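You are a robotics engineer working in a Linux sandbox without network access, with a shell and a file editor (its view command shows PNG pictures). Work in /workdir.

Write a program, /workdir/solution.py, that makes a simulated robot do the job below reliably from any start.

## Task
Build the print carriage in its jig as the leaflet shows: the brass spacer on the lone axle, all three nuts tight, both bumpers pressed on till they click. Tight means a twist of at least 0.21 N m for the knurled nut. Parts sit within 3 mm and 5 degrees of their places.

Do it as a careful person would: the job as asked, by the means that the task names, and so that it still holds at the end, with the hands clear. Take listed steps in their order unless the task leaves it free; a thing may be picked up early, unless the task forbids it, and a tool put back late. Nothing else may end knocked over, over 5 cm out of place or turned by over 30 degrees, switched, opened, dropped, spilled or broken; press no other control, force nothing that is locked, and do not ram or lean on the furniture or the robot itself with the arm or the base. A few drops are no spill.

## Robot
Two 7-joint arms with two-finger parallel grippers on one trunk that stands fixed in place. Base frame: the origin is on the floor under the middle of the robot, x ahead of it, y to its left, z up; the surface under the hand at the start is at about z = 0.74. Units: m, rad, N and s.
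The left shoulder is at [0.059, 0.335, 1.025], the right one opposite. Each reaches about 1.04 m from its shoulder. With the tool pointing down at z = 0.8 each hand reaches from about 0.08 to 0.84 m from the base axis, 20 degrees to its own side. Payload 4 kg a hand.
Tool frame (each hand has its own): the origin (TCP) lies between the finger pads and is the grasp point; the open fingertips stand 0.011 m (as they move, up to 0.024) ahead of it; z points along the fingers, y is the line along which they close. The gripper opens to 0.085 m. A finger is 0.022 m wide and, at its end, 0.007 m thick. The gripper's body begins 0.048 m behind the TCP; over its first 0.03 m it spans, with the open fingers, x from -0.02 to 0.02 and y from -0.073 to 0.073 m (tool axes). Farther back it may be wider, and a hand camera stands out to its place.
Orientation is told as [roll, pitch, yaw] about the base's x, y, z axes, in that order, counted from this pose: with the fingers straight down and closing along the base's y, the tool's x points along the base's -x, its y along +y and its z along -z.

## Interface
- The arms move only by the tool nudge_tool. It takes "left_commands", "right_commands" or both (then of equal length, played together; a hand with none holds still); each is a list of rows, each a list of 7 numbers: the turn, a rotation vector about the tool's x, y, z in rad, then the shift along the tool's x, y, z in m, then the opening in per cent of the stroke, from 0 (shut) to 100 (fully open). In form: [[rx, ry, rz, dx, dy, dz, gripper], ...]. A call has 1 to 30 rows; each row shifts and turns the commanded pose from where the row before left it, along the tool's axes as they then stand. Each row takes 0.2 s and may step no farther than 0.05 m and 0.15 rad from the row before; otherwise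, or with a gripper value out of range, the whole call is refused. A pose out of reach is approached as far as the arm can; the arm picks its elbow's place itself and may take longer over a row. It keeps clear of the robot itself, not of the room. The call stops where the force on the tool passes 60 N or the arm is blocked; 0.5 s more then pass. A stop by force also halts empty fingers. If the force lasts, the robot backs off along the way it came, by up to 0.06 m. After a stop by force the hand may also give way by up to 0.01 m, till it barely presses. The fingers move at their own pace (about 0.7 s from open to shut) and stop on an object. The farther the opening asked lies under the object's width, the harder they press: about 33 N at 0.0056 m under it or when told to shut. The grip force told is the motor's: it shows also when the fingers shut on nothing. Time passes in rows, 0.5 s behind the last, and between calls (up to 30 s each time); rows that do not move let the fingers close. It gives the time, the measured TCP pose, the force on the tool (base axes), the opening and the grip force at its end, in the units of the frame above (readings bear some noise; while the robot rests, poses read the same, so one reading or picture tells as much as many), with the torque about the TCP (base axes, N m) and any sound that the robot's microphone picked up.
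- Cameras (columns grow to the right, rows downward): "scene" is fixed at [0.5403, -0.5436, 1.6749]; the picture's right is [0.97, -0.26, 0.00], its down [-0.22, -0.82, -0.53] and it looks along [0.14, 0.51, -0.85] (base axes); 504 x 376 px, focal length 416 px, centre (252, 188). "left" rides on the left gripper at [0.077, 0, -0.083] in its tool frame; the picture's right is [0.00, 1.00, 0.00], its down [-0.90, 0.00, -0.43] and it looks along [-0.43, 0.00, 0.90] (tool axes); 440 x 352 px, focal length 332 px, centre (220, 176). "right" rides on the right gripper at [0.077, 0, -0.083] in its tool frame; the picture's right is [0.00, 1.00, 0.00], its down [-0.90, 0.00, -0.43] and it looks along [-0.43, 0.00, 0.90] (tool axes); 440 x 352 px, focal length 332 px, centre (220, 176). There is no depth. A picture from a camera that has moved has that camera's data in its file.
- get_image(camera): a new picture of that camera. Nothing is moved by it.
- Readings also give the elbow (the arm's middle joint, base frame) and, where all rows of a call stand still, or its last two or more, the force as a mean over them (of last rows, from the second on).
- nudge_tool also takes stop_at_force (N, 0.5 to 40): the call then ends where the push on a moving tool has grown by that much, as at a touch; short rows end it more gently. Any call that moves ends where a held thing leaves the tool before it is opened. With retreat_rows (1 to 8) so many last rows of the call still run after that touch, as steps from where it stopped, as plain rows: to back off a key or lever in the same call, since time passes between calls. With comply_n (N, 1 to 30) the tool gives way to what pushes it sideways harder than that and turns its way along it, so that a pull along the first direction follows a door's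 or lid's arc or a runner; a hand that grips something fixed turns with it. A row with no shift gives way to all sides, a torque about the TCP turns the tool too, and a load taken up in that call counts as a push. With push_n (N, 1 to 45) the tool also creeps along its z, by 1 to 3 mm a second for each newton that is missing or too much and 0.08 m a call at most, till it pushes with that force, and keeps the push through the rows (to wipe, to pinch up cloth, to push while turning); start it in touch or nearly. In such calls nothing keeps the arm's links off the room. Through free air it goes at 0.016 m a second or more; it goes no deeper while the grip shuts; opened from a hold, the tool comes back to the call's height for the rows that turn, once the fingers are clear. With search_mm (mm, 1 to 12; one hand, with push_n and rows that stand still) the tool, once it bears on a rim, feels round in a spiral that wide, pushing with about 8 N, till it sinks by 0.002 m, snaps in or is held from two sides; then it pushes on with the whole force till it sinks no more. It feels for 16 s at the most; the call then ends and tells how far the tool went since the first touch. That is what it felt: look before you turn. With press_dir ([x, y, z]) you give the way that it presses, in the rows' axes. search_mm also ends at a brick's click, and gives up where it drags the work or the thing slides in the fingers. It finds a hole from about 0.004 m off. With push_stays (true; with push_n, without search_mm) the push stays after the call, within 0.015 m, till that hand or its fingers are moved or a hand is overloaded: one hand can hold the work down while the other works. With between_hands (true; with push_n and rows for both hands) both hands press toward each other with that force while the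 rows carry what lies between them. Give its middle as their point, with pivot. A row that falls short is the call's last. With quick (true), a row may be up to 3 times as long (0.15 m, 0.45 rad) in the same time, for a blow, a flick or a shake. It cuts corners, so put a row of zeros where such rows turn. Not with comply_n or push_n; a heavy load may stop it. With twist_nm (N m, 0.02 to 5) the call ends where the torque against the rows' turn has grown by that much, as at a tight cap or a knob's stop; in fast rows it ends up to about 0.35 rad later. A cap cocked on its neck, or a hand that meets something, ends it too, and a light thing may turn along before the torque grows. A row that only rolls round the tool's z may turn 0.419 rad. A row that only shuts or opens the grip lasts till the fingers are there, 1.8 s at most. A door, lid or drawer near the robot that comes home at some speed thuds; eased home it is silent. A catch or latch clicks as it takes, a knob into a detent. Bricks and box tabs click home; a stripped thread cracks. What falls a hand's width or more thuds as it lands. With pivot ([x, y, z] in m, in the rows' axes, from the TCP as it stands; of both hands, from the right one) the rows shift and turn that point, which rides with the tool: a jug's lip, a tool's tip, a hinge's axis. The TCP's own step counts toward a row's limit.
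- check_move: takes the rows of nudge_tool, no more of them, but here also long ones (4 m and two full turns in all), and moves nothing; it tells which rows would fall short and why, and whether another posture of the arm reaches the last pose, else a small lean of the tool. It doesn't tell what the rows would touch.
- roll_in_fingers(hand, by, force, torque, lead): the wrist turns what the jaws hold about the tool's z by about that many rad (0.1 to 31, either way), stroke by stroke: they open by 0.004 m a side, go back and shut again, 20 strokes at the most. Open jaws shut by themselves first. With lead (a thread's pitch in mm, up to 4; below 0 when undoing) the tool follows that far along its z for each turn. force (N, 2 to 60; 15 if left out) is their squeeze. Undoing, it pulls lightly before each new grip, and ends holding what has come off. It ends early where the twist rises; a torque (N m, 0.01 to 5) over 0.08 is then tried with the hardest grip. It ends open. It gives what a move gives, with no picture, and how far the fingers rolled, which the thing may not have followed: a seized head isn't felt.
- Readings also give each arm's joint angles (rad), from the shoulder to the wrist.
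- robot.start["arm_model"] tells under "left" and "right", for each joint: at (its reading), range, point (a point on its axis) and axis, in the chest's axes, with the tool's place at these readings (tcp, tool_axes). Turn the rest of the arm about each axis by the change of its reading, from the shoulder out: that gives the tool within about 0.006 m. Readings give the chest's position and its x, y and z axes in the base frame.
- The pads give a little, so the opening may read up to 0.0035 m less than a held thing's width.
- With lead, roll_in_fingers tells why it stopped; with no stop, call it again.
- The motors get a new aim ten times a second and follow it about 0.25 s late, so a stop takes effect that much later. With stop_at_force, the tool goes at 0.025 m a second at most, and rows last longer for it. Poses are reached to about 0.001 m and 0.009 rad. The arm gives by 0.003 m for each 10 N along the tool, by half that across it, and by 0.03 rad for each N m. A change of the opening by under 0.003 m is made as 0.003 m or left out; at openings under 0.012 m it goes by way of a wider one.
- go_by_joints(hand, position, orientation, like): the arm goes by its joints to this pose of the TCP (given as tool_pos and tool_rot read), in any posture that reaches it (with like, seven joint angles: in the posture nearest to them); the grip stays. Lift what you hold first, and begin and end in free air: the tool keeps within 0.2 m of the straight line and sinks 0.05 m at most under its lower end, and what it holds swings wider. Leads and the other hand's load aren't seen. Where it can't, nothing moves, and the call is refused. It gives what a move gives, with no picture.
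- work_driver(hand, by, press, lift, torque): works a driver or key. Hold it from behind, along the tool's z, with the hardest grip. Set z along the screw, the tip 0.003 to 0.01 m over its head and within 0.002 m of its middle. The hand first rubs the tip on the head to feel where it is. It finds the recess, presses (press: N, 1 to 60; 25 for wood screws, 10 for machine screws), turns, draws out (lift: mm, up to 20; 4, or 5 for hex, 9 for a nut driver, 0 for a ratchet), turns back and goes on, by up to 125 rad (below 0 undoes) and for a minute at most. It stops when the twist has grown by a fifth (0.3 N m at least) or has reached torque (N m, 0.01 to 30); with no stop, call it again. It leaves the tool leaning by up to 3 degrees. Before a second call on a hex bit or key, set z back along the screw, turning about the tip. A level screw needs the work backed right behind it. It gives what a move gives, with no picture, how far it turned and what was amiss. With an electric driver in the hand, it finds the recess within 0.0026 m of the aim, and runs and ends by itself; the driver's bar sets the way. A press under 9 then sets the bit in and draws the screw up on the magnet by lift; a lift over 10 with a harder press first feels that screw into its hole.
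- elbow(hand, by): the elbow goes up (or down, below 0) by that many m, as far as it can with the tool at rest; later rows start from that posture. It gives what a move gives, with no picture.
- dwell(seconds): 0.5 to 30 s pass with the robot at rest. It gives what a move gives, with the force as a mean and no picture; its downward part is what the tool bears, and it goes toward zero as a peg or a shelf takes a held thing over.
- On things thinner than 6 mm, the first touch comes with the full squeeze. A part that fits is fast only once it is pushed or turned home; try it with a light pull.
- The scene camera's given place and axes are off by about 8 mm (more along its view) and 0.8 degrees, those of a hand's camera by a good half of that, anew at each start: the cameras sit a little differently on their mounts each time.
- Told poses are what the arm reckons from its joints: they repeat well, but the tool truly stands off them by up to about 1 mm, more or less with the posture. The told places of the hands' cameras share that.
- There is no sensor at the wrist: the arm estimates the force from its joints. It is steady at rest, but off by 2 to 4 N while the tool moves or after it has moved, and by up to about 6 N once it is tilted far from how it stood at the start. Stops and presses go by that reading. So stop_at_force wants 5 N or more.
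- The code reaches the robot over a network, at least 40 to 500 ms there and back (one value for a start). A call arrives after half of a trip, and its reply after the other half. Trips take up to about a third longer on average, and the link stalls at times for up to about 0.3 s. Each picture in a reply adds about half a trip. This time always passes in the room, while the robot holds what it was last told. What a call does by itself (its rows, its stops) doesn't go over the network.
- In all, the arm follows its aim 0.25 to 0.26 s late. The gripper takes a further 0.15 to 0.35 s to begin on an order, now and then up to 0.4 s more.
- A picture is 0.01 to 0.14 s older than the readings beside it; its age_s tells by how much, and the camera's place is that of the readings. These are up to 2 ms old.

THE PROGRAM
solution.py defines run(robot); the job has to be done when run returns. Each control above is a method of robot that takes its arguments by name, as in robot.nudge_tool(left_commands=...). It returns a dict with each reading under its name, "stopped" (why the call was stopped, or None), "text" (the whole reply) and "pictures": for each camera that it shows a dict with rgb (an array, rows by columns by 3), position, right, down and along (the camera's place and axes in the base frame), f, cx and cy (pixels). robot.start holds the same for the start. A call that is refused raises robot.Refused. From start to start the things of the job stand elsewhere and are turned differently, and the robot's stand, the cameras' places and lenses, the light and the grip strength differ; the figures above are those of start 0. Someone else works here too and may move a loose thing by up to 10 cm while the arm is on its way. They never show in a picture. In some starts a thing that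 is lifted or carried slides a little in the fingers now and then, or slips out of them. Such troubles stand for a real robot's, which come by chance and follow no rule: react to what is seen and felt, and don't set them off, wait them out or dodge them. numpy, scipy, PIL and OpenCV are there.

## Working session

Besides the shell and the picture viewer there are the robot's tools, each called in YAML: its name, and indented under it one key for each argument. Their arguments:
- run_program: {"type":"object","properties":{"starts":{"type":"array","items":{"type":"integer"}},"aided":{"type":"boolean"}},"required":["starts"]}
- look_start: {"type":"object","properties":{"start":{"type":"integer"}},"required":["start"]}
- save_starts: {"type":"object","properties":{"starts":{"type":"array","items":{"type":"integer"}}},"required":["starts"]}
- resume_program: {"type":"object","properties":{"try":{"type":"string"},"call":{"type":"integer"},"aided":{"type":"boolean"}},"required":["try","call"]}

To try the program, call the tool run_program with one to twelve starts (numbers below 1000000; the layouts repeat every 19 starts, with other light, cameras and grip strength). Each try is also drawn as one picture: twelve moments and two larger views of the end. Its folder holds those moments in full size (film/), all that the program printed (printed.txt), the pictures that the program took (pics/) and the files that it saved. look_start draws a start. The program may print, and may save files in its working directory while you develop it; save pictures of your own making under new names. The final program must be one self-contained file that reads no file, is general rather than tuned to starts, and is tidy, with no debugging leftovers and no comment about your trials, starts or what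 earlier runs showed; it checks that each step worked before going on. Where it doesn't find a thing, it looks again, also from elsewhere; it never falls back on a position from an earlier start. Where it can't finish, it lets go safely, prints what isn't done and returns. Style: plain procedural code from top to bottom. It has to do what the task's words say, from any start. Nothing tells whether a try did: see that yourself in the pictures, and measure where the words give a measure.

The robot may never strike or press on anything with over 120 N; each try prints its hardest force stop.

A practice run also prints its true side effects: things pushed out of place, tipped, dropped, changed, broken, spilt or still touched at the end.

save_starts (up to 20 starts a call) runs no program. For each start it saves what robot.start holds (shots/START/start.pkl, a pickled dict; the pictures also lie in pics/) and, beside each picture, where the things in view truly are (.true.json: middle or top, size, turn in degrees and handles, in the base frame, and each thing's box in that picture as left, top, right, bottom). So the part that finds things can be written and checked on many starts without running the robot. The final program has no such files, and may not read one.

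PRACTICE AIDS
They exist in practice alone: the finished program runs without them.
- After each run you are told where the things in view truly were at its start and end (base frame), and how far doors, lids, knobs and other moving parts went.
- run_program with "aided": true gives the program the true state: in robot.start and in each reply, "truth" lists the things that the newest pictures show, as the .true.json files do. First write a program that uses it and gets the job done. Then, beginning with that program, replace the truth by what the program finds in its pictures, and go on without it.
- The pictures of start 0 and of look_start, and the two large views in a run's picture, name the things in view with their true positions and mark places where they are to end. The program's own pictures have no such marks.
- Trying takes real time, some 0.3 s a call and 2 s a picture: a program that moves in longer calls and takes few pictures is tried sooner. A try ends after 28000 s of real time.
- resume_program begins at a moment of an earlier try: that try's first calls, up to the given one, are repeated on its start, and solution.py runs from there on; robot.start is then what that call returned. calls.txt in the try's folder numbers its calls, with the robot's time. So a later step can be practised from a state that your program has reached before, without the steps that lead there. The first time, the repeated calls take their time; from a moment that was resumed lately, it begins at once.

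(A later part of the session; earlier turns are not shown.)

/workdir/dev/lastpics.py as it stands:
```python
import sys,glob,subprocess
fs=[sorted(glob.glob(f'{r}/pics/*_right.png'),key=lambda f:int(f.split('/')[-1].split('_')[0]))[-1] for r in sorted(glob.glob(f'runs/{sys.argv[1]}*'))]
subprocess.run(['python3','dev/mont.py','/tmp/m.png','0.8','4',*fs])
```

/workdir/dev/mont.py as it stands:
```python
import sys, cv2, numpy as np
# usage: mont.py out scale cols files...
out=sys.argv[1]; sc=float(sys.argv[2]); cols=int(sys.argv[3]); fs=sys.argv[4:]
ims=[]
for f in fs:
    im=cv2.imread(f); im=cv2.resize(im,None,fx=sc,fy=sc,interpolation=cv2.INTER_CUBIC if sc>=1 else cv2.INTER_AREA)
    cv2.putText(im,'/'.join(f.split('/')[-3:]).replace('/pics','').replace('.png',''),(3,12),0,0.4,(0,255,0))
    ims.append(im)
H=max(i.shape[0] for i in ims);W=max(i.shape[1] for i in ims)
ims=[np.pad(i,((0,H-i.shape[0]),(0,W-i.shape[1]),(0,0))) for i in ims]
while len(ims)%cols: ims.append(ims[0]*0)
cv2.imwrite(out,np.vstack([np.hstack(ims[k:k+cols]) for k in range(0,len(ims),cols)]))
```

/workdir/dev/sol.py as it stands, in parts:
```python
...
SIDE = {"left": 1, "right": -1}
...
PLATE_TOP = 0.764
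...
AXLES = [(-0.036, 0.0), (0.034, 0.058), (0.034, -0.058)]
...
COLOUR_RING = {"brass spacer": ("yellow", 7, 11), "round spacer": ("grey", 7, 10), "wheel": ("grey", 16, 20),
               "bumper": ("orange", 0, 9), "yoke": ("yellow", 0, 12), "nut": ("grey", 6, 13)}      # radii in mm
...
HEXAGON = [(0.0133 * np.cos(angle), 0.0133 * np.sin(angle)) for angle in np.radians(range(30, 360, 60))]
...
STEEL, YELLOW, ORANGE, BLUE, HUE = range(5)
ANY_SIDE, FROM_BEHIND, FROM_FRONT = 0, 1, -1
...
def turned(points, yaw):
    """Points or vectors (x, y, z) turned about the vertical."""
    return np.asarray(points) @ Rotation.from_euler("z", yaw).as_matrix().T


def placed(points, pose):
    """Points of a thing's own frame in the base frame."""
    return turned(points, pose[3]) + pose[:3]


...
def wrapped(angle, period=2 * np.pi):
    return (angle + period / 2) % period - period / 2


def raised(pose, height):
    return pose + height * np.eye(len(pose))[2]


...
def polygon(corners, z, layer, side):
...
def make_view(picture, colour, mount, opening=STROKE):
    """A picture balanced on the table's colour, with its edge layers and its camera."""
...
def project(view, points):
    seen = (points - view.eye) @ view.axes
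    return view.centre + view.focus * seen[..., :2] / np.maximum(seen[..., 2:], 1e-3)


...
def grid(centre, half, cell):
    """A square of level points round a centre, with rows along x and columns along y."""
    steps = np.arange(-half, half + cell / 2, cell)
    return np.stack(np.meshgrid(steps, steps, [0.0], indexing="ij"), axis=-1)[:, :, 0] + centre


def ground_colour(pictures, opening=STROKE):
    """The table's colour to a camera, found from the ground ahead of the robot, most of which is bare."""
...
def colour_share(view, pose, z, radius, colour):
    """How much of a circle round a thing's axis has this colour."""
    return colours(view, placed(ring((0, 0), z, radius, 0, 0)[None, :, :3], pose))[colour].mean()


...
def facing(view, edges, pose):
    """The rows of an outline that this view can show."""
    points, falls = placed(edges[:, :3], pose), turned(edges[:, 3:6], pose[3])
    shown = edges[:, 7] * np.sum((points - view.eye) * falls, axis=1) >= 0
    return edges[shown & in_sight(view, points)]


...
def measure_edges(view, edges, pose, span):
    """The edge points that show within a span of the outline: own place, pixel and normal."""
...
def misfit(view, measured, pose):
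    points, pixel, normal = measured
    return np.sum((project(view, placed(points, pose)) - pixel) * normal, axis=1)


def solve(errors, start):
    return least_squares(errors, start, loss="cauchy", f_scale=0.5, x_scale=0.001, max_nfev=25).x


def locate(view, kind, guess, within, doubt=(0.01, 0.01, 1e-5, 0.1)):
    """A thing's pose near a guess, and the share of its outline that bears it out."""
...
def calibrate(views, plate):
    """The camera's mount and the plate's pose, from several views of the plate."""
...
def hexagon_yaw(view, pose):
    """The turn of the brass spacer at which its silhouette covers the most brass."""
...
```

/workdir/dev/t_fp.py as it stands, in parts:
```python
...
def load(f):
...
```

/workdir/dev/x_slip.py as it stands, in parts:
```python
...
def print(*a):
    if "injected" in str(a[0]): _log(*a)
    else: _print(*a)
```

View /workdir/runs/029_start128/film.png

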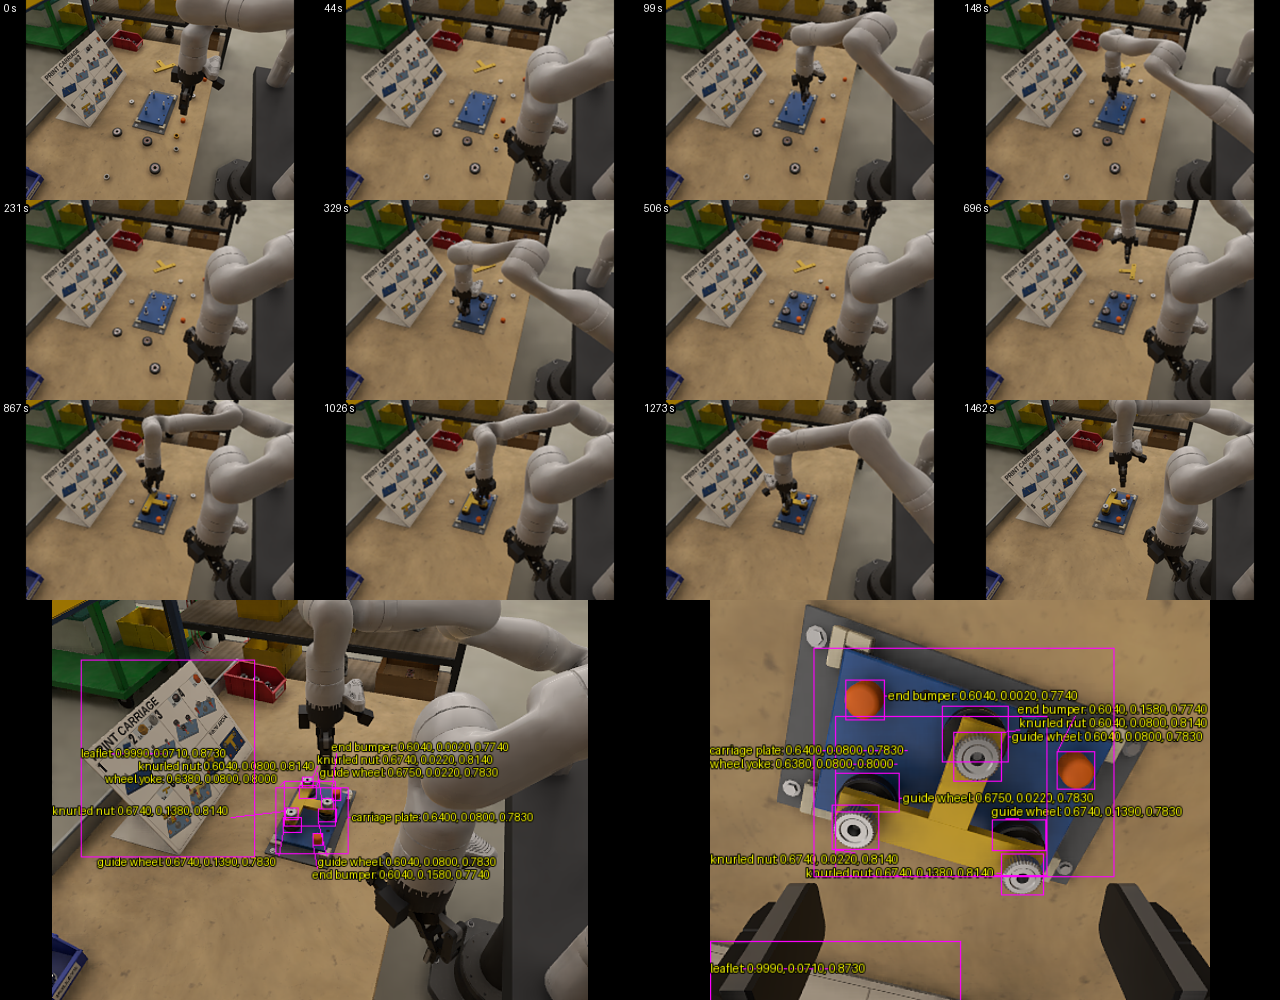

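```bash
cd /workdir && export OMP_NUM_THREADS=1 && ls runs/029_start127/pics | head -6 && cat runs/029_start127/pics/$(ls runs/029_start127/pics | grep json | tail -1) | head -c 600; echo; cat > dev/t_spacers.py <<'E'
import sys,glob,json; sys.path.insert(0,'dev')
from sol import *
PLATE={127:(.59,.08),128:(.64,.08),129:(.64,.03),130:(.49,.13),131:(.49,.13),132:(.59,.03),133:(.64,-.02),134:(.59,.08),135:(.49,.08),136:(.59,-.02),137:(.59,-.02),138:(.49,.03)}
cols=[]
for s,(x,y) in PLATE.items():
    jig=np.array([x,y,PLATE_TOP,0.0])
    fs=sorted([f for f in glob.glob(f'runs/029_start{s}/pics/*.png') if 'scene' not in f],key=lambda f:int(f.split('/')[-1].split('_')[0]))
    pics=[]
    for f in fs:
        p=json.load(open(f[:-4]+'.json')); p['rgb']=cv2.imread(f)[...,::-1].copy(); p['hand']='left' if 'left' in f else 'right'; p['file']=f; pics.append(p)
    colour={h:ground_colour([p for p in pics if p['hand']==h][1:7]) for h in SIDE}
    views=[make_view(p,colour[p['hand']],np.zeros(6)) for p in pics[:70]]
    tiles=[]; line=f'{s}'
    for kind,axle in zip(('brass spacer','round spacer','round spacer'),AXLES):
        seat=np.r_[placed([*axle,0],jig),0]; best=(0,None,None)
        for v in views:
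            if np.linalg.norm(v.tcp-raised(seat[:3],.08))<.02:
                pose,trust=locate(v,kind,seat,0.008)
                share=colour_share(v,pose,.012,.009,COLOUR_RING[kind][0]); blue=colour_share(v,pose,0,.02,'blue')
                if blue>.5 and share>.5 and trust>best[0]: best=(trust,v,pose)
        trust,v,pose=best
        if v is None: tiles.append(np.zeros((100,100,3),np.uint8)); line+=' | none'; continue
        pts=grid(raised(pose[:3],.012),.025,.0005)[:100,:100][::-1,::-1]
        tiles.append(np.clip(cv2.remap(v.rgb,project(v,pts).astype(np.float32),None,cv2.INTER_LINEAR),0,255).astype(np.uint8)[...,::-1])
        line+=f' | {kind[:5]} trust {trust:.2f}'+(f' hex {np.degrees(hexagon_yaw(v,pose)):.0f}' if kind[0]=='b' else '')
    print(line); cols.append(np.vstack(tiles))
cv2.imwrite('/tmp/spacers.png',np.hstack(cols))
E
python3 dev/t_spacers.py; for s in $(seq 127 138); do echo -n "$s:$(grep -c roll_in runs/029_start$s/calls.txt) "; done; echo; python3 dev/lastpics.py 029
```

```text
000_left.json
000_left.png
000_right.json
000_right.png
000_scene.json
000_scene.png
{"position": [0.4977, 0.0524, 1.036], "right": [-0.3737, 0.9276, -0.0002], "down": [0.8373, 0.3374, 0.4303], "along": [0.3992, 0.1605, -0.9027], "f": 332.0, "cx": 220.0, "cy": 176.0, "age_s": 0.049}
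127 | brass trust 0.40 hex 15 | round trust 0.42 | round trust 0.42
128 | brass trust 0.49 hex 21 | round trust 0.52 | round trust 0.51
129 | brass trust 0.57 hex 18 | round trust 0.63 | round trust 0.69
130 | brass trust 0.63 hex 18 | round trust 0.69 | round trust 0.64
131 | brass trust 0.35 hex 18 | round trust 0.42 | round trust 0.47
132 | brass trust 0.55 hex 12 | round trust 0.66 | round trust 0.67
133 | brass trust 0.53 hex 15 | round trust 0.69 | none
134 | brass trust 0.32 hex 18 | round trust 0.43 | round trust 0.42
135 | brass trust 0.40 hex 9 | round trust 0.46 | round trust 0.45
136 | brass trust 0.56 hex 6 | round trust 0.60 | round trust 0.55
137 | brass trust 0.44 hex 12 | round trust 0.48 | round trust 0.48
138 | brass trust 0.58 hex 6 | round trust 0.64 | round trust 0.40
127:33 128:33 129:33 130:34 131:33 132:33 133:33 134:33 135:33 136:33 137:33 138:34 
```

View /tmp/spacers.png

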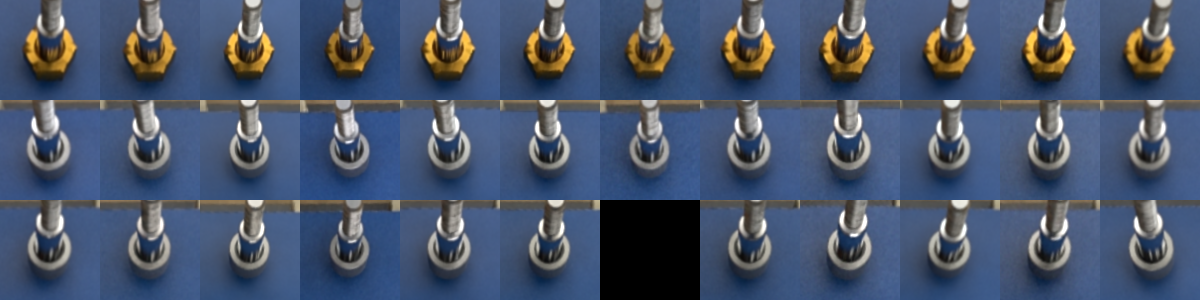

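View /tmp/m.png

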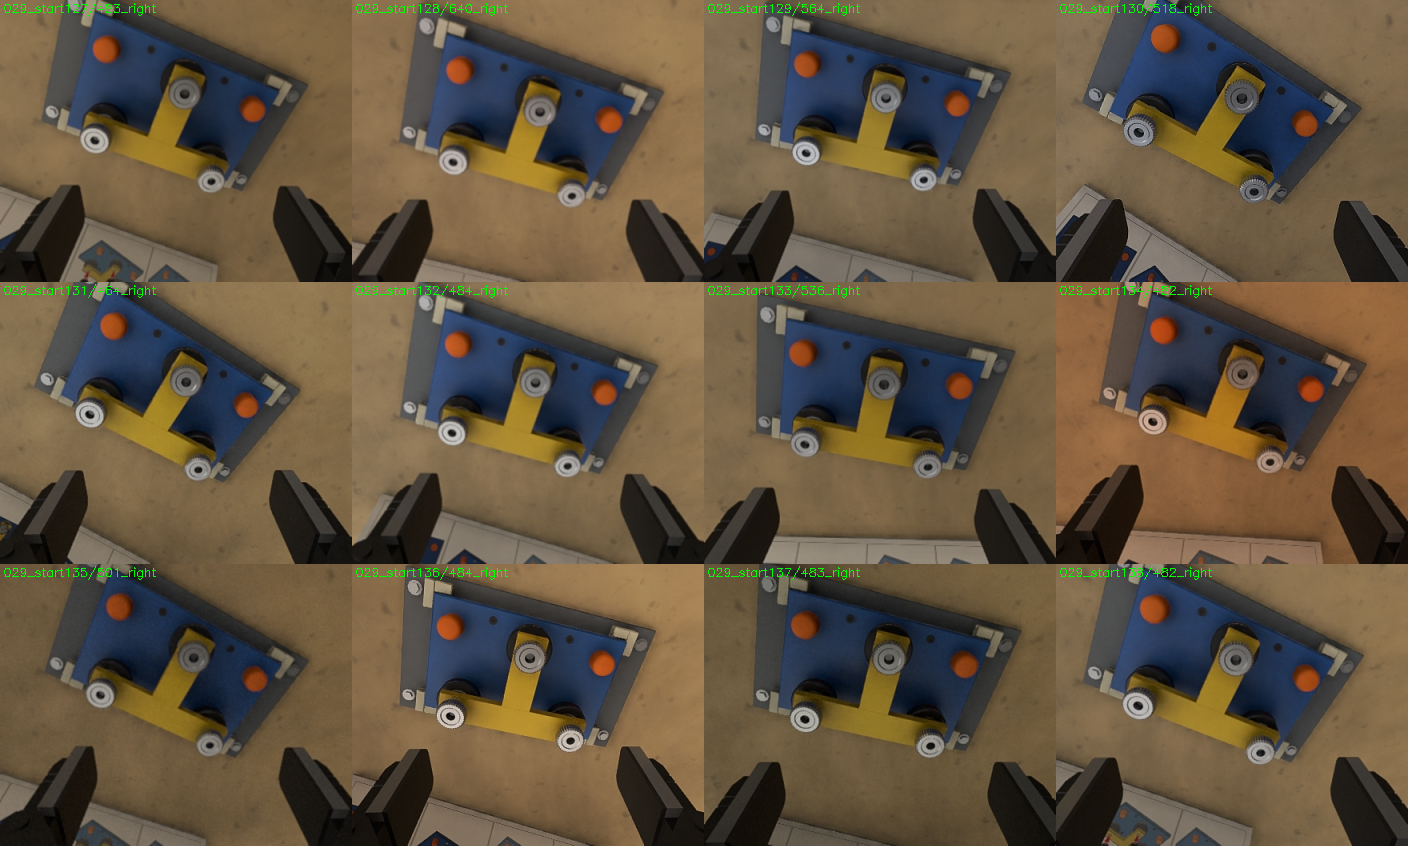

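```bash
cd /workdir && export OMP_NUM_THREADS=1 && cat > dev/t_hex.py <<'E'
import sys,glob,json; sys.path.insert(0,'dev')
from sol import *
PLATE={127:(.59,.08),128:(.64,.08),129:(.64,.03),130:(.49,.13),131:(.49,.13),132:(.59,.03),133:(.64,-.02),134:(.59,.08),135:(.49,.08),136:(.59,-.02),137:(.59,-.02),138:(.49,.03)}
tiles=[]
for s,(x,y) in PLATE.items():
    jig=np.array([x,y,PLATE_TOP,0.0])
    fs=sorted([f for f in glob.glob(f'runs/029_start{s}/pics/*.png') if 'scene' not in f and '/000_' not in f],key=lambda f:int(f.split('/')[-1].split('_')[0]))
    pics=[]
    for f in fs[:90]:
        p=json.load(open(f[:-4]+'.json')); p['rgb']=cv2.imread(f)[...,::-1].copy(); p['hand']='left' if 'left' in f else 'right'; p['file']=f; pics.append(p)
    colour,mount,plate={}, {}, {}
    for h in SIDE:
        own=[p for p in pics if p['hand']==h]; colour[h]=ground_colour(own[:6])
        mount[h],plate[h],share=calibrate([make_view(p,colour[h],np.zeros(6)) for p in own[6:10]],jig)
    out=[]; tile=None
    for p in pics[20:]:
        v=make_view(p,colour[p['hand']],mount[p['hand']]); P=plate[p['hand']]
        seat=np.r_[placed([*AXLES[0],0],P),P[3]]
        if np.linalg.norm((v.tcp-seat[:3])[:2])>.09 or v.tcp[2]>.87: continue
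        if colour_share(v,seat,.012,.009,'yellow')<.5 or colour_share(v,seat,0,.02,'blue')<.5: continue
        edges=facing(v,polygon(HEXAGON,0.011,YELLOW,FROM_BEHIND),seat)
        fits=[]
        for y0 in (-.3,0,.3):
            pose=seat+[0,0,0,y0]
            for span in (.003,.002,.0015):
                m=measure_edges(v,edges,pose,span); st=pose
                pose=solve(lambda new:np.r_[misfit(v,m,new),0.3*(new-st)/(.01,.01,1e-5,1)],st)
            fits.append((np.sum(abs(misfit(v,m,pose))<.7),pose))
        n,pose=max(fits,key=lambda f:f[0]); out.append(round(float(np.degrees(wrapped(pose[3]-P[3],np.pi/3))),1))
        if tile is None:
            pts=grid(raised(pose[:3],.011),.02,.0002)[:200,:200][::-1,::-1]
            tile=np.ascontiguousarray(np.clip(cv2.remap(v.rgb,project(v,pts).astype(np.float32),None,cv2.INTER_CUBIC),0,255).astype(np.uint8)[...,::-1])
            q=turned(np.c_[HEXAGON,np.zeros(6)],P[3])[:,:2]
            cv2.polylines(tile,[np.int32(16*(99.5-q[:,::-1]/.0002))],True,(0,255,0),1,cv2.LINE_AA,4)
    print(s,'hex turn vs plate (deg):',out); tiles.append(tile)
    if s==133:
        for p in pics[20:]:
            v=make_view(p,colour[p['hand']],mount[p['hand']]); P=plate[p['hand']]; seat=np.r_[placed([*AXLES[2],0],P),P[3]]
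            if np.linalg.norm((v.tcp-seat[:3])[:2])<.03 and v.tcp[2]<.87:
                pose,t=locate(v,'round spacer',seat,.004); print('   ',p['file'][-14:],'round spacer trust %.2f'%t,'off mm',np.round(1000*(pose-seat)[:2],1)); extra=p['rgb'][...,::-1] if 'extra' not in globals() else extra
im=np.vstack([np.hstack(tiles[:6]),np.hstack(tiles[6:])])
cv2.imwrite('/tmp/hex.png',np.hstack([im,cv2.resize(extra,(500,400))]) if 'extra' in globals() else im)
E
python3 dev/t_hex.py
```

```text
127 hex turn vs plate (deg): [-1.9]
128 hex turn vs plate (deg): [-3.3]
129 hex turn vs plate (deg): [-1.8]
130 hex turn vs plate (deg): [-2.4]
131 hex turn vs plate (deg): [-2.1]
132 hex turn vs plate (deg): [-1.4]
133 hex turn vs plate (deg): [-2.0, -2.1]
    s/140_left.png round spacer trust 0.62 off mm [-0.2  0. ]
    /245_right.png round spacer trust 0.25 off mm [ 2.2 -0.9]
134 hex turn vs plate (deg): [-3.8]
135 hex turn vs plate (deg): [0.5]
136 hex turn vs plate (deg): [-2.1]
137 hex turn vs plate (deg): [-3.5]
138 hex turn vs plate (deg): [-6.8]
```

View /tmp/hex.png

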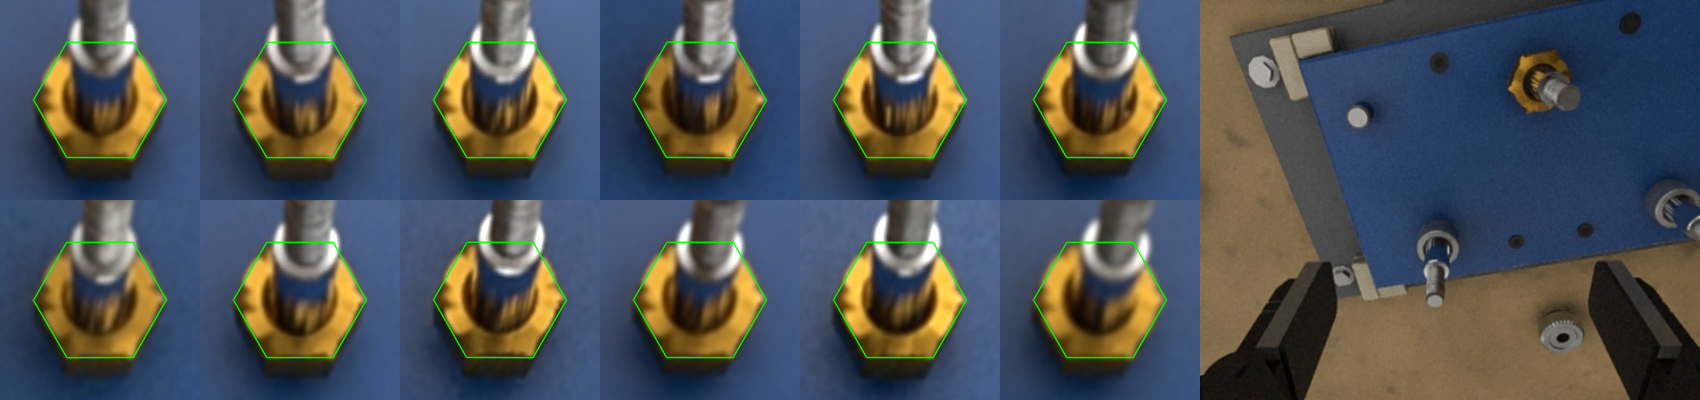

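```bash
cd /workdir && grep go_by_joints runs/029_start138/calls.txt | head -12 | tr '\n' ';'; cp solution.py dev/final_solution.py && md5sum solution.py && printf 'def run(robot):\n    robot.get_image(camera="scene")\n' > solution.py
```

```text
1 2.9 s go_by_joints;2 6.3 s go_by_joints;26 41.4 s go_by_joints;48 74.6 s go_by_joints;69 113.0 s go_by_joints;90 147.5 s go_by_joints;99 163.3 s go_by_joints;105 173.0 s go_by_joints;126 212.6 s go_by_joints;147 245.1 s go_by_joints;168 276.7 s go_by_joints;189 309.6 s go_by_joints;438e74550bd1c324ce98b0f638e54ec8  solution.py
```

resume_program:
  try: "029_start138"
  call: 126

```text
start 138: the program ran to its end; ended at 213 s after 1 calls; force stops 0; side effects: none; picture: runs/030_start138/film.png
truly, at the start (base frame, m): round wheel spacer middle [0.281, -0.103, 0.746], turned -55.0 degrees; guide wheel middle [0.638, 0.178, 0.747], turned 7.0 degrees; round wheel spacer middle [0.565, 0.224, 0.746], turned -15.0 degrees; guide wheel middle [0.43, 0.234, 0.747], turned -157.0 degrees; hex wheel spacer middle [0.317, 0.129, 0.746], turned 161.0 degrees; guide wheel middle [0.379, 0.412, 0.747], turned -76.0 degrees; wheel yoke middle [0.356, -0.305, 0.745], turned 14.0 degrees; knurled nut middle [0.638, -0.029, 0.749], turned -104.0 degrees; knurled nut middle [0.327, 0.01, 0.749], turned -50.0 degrees; knurled nut middle [0.381, -0.129, 0.749], turned -135.0 degrees; end bumper middle [0.329, -0.05, 0.75], turned -64.0 degrees; end bumper middle [0.654, -0.082, 0.75], turned -165.0 degrees; carriage plate middle [0.49, 0.03, 0.783], turned -90.0 degrees
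truly, at the end (base frame, m): guide wheel middle [0.638, 0.178, 0.747], turned 7.0 degrees; round wheel spacer middle [0.524, 0.088, 0.77], turned -30.0 degrees; guide wheel middle [0.43, 0.234, 0.747], turned -157.0 degrees; guide wheel middle [0.379, 0.412, 0.747], turned -76.0 degrees; wheel yoke middle [0.356, -0.305, 0.745], turned 14.0 degrees; knurled nut middle [0.638, -0.029, 0.749], turned -104.0 degrees; end bumper middle [0.654, -0.082, 0.75], turned -165.0 degrees
```

```bash
cd /workdir && cat > solution.py <<'E'
def run(robot):
    robot.go_by_joints(hand="right", position=[0.45, 0.02, 0.97], orientation=[0, 0, 0.3],
                       like=[-0.096, 0.475, -0.775, 1.653, 0.358, 1.164, 2.372])
    for t in robot.get_image(camera="right")["truth"]:
        if "spacer" in t["name"]:
            print(t["name"], t["centre"], t["yaw"], t.get("tilt"))
E
```

```text
(no output)
```

resume_program:
  try: "029_start138"
  call: 126
  aided: true

```text
start 138: the program ran to its end; ended at 216 s after 2 calls; force stops 0; side effects: none; picture: runs/031_start138/film.png
truly, at the start (base frame, m): round wheel spacer middle [0.281, -0.103, 0.746], turned -55.0 degrees; guide wheel middle [0.638, 0.178, 0.747], turned 7.0 degrees; round wheel spacer middle [0.565, 0.224, 0.746], turned -15.0 degrees; guide wheel middle [0.43, 0.234, 0.747], turned -157.0 degrees; hex wheel spacer middle [0.317, 0.129, 0.746], turned 161.0 degrees; guide wheel middle [0.379, 0.412, 0.747], turned -76.0 degrees; wheel yoke middle [0.356, -0.305, 0.745], turned 14.0 degrees; knurled nut middle [0.638, -0.029, 0.749], turned -104.0 degrees; knurled nut middle [0.327, 0.01, 0.749], turned -50.0 degrees; knurled nut middle [0.381, -0.129, 0.749],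 turned -135.0 degrees; end bumper middle [0.329, -0.05, 0.75], turned -64.0 degrees; end bumper middle [0.654, -0.082, 0.75], turned -165.0 degrees; carriage plate middle [0.49, 0.03, 0.783], turned -90.0 degrees
truly, at the end (base frame, m): round wheel spacer middle [0.524, -0.027, 0.77], turned 146.0 degrees; guide wheel middle [0.638, 0.178, 0.747], turned 7.0 degrees; round wheel spacer middle [0.524, 0.088, 0.77], turned -30.0 degrees; guide wheel middle [0.43, 0.234, 0.747], turned -157.0 degrees; hex wheel spacer middle [0.454, 0.031, 0.77], turned 29.0 degrees; guide wheel middle [0.379, 0.412, 0.747], turned -76.0 degrees; wheel yoke middle [0.356, -0.305, 0.745], turned 14.0 degrees; knurled nut middle [0.638, -0.029, 0.749], turned -104.0 degrees; knurled nut middle [0.327, 0.01, 0.749], turned -50.0 degrees; end bumper middle [0.329, -0.05, 0.75], turned -64.0 degrees; end bumper middle [0.654, -0.082, 0.75], turned -165.0 degrees; carriage plate middle [0.49, 0.03, 0.783], turned -90.0 degrees; leaflet middle [0.787, -0.041, 0.873], turned -92.0 degrees
round wheel spacer [0.524, -0.027, 0.77] 146.0 0
round wheel spacer [0.524, 0.088, 0.77] -30.0 0
hex wheel spacer [0.454, 0.031, 0.77] 29.0 0
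```

```bash
cd /workdir && cp dev/final_solution.py solution.py && cmp solution.py runs/029_start138/solution.py && md5sum solution.py
```

```text
438e74550bd1c324ce98b0f638e54ec8  solution.py
```

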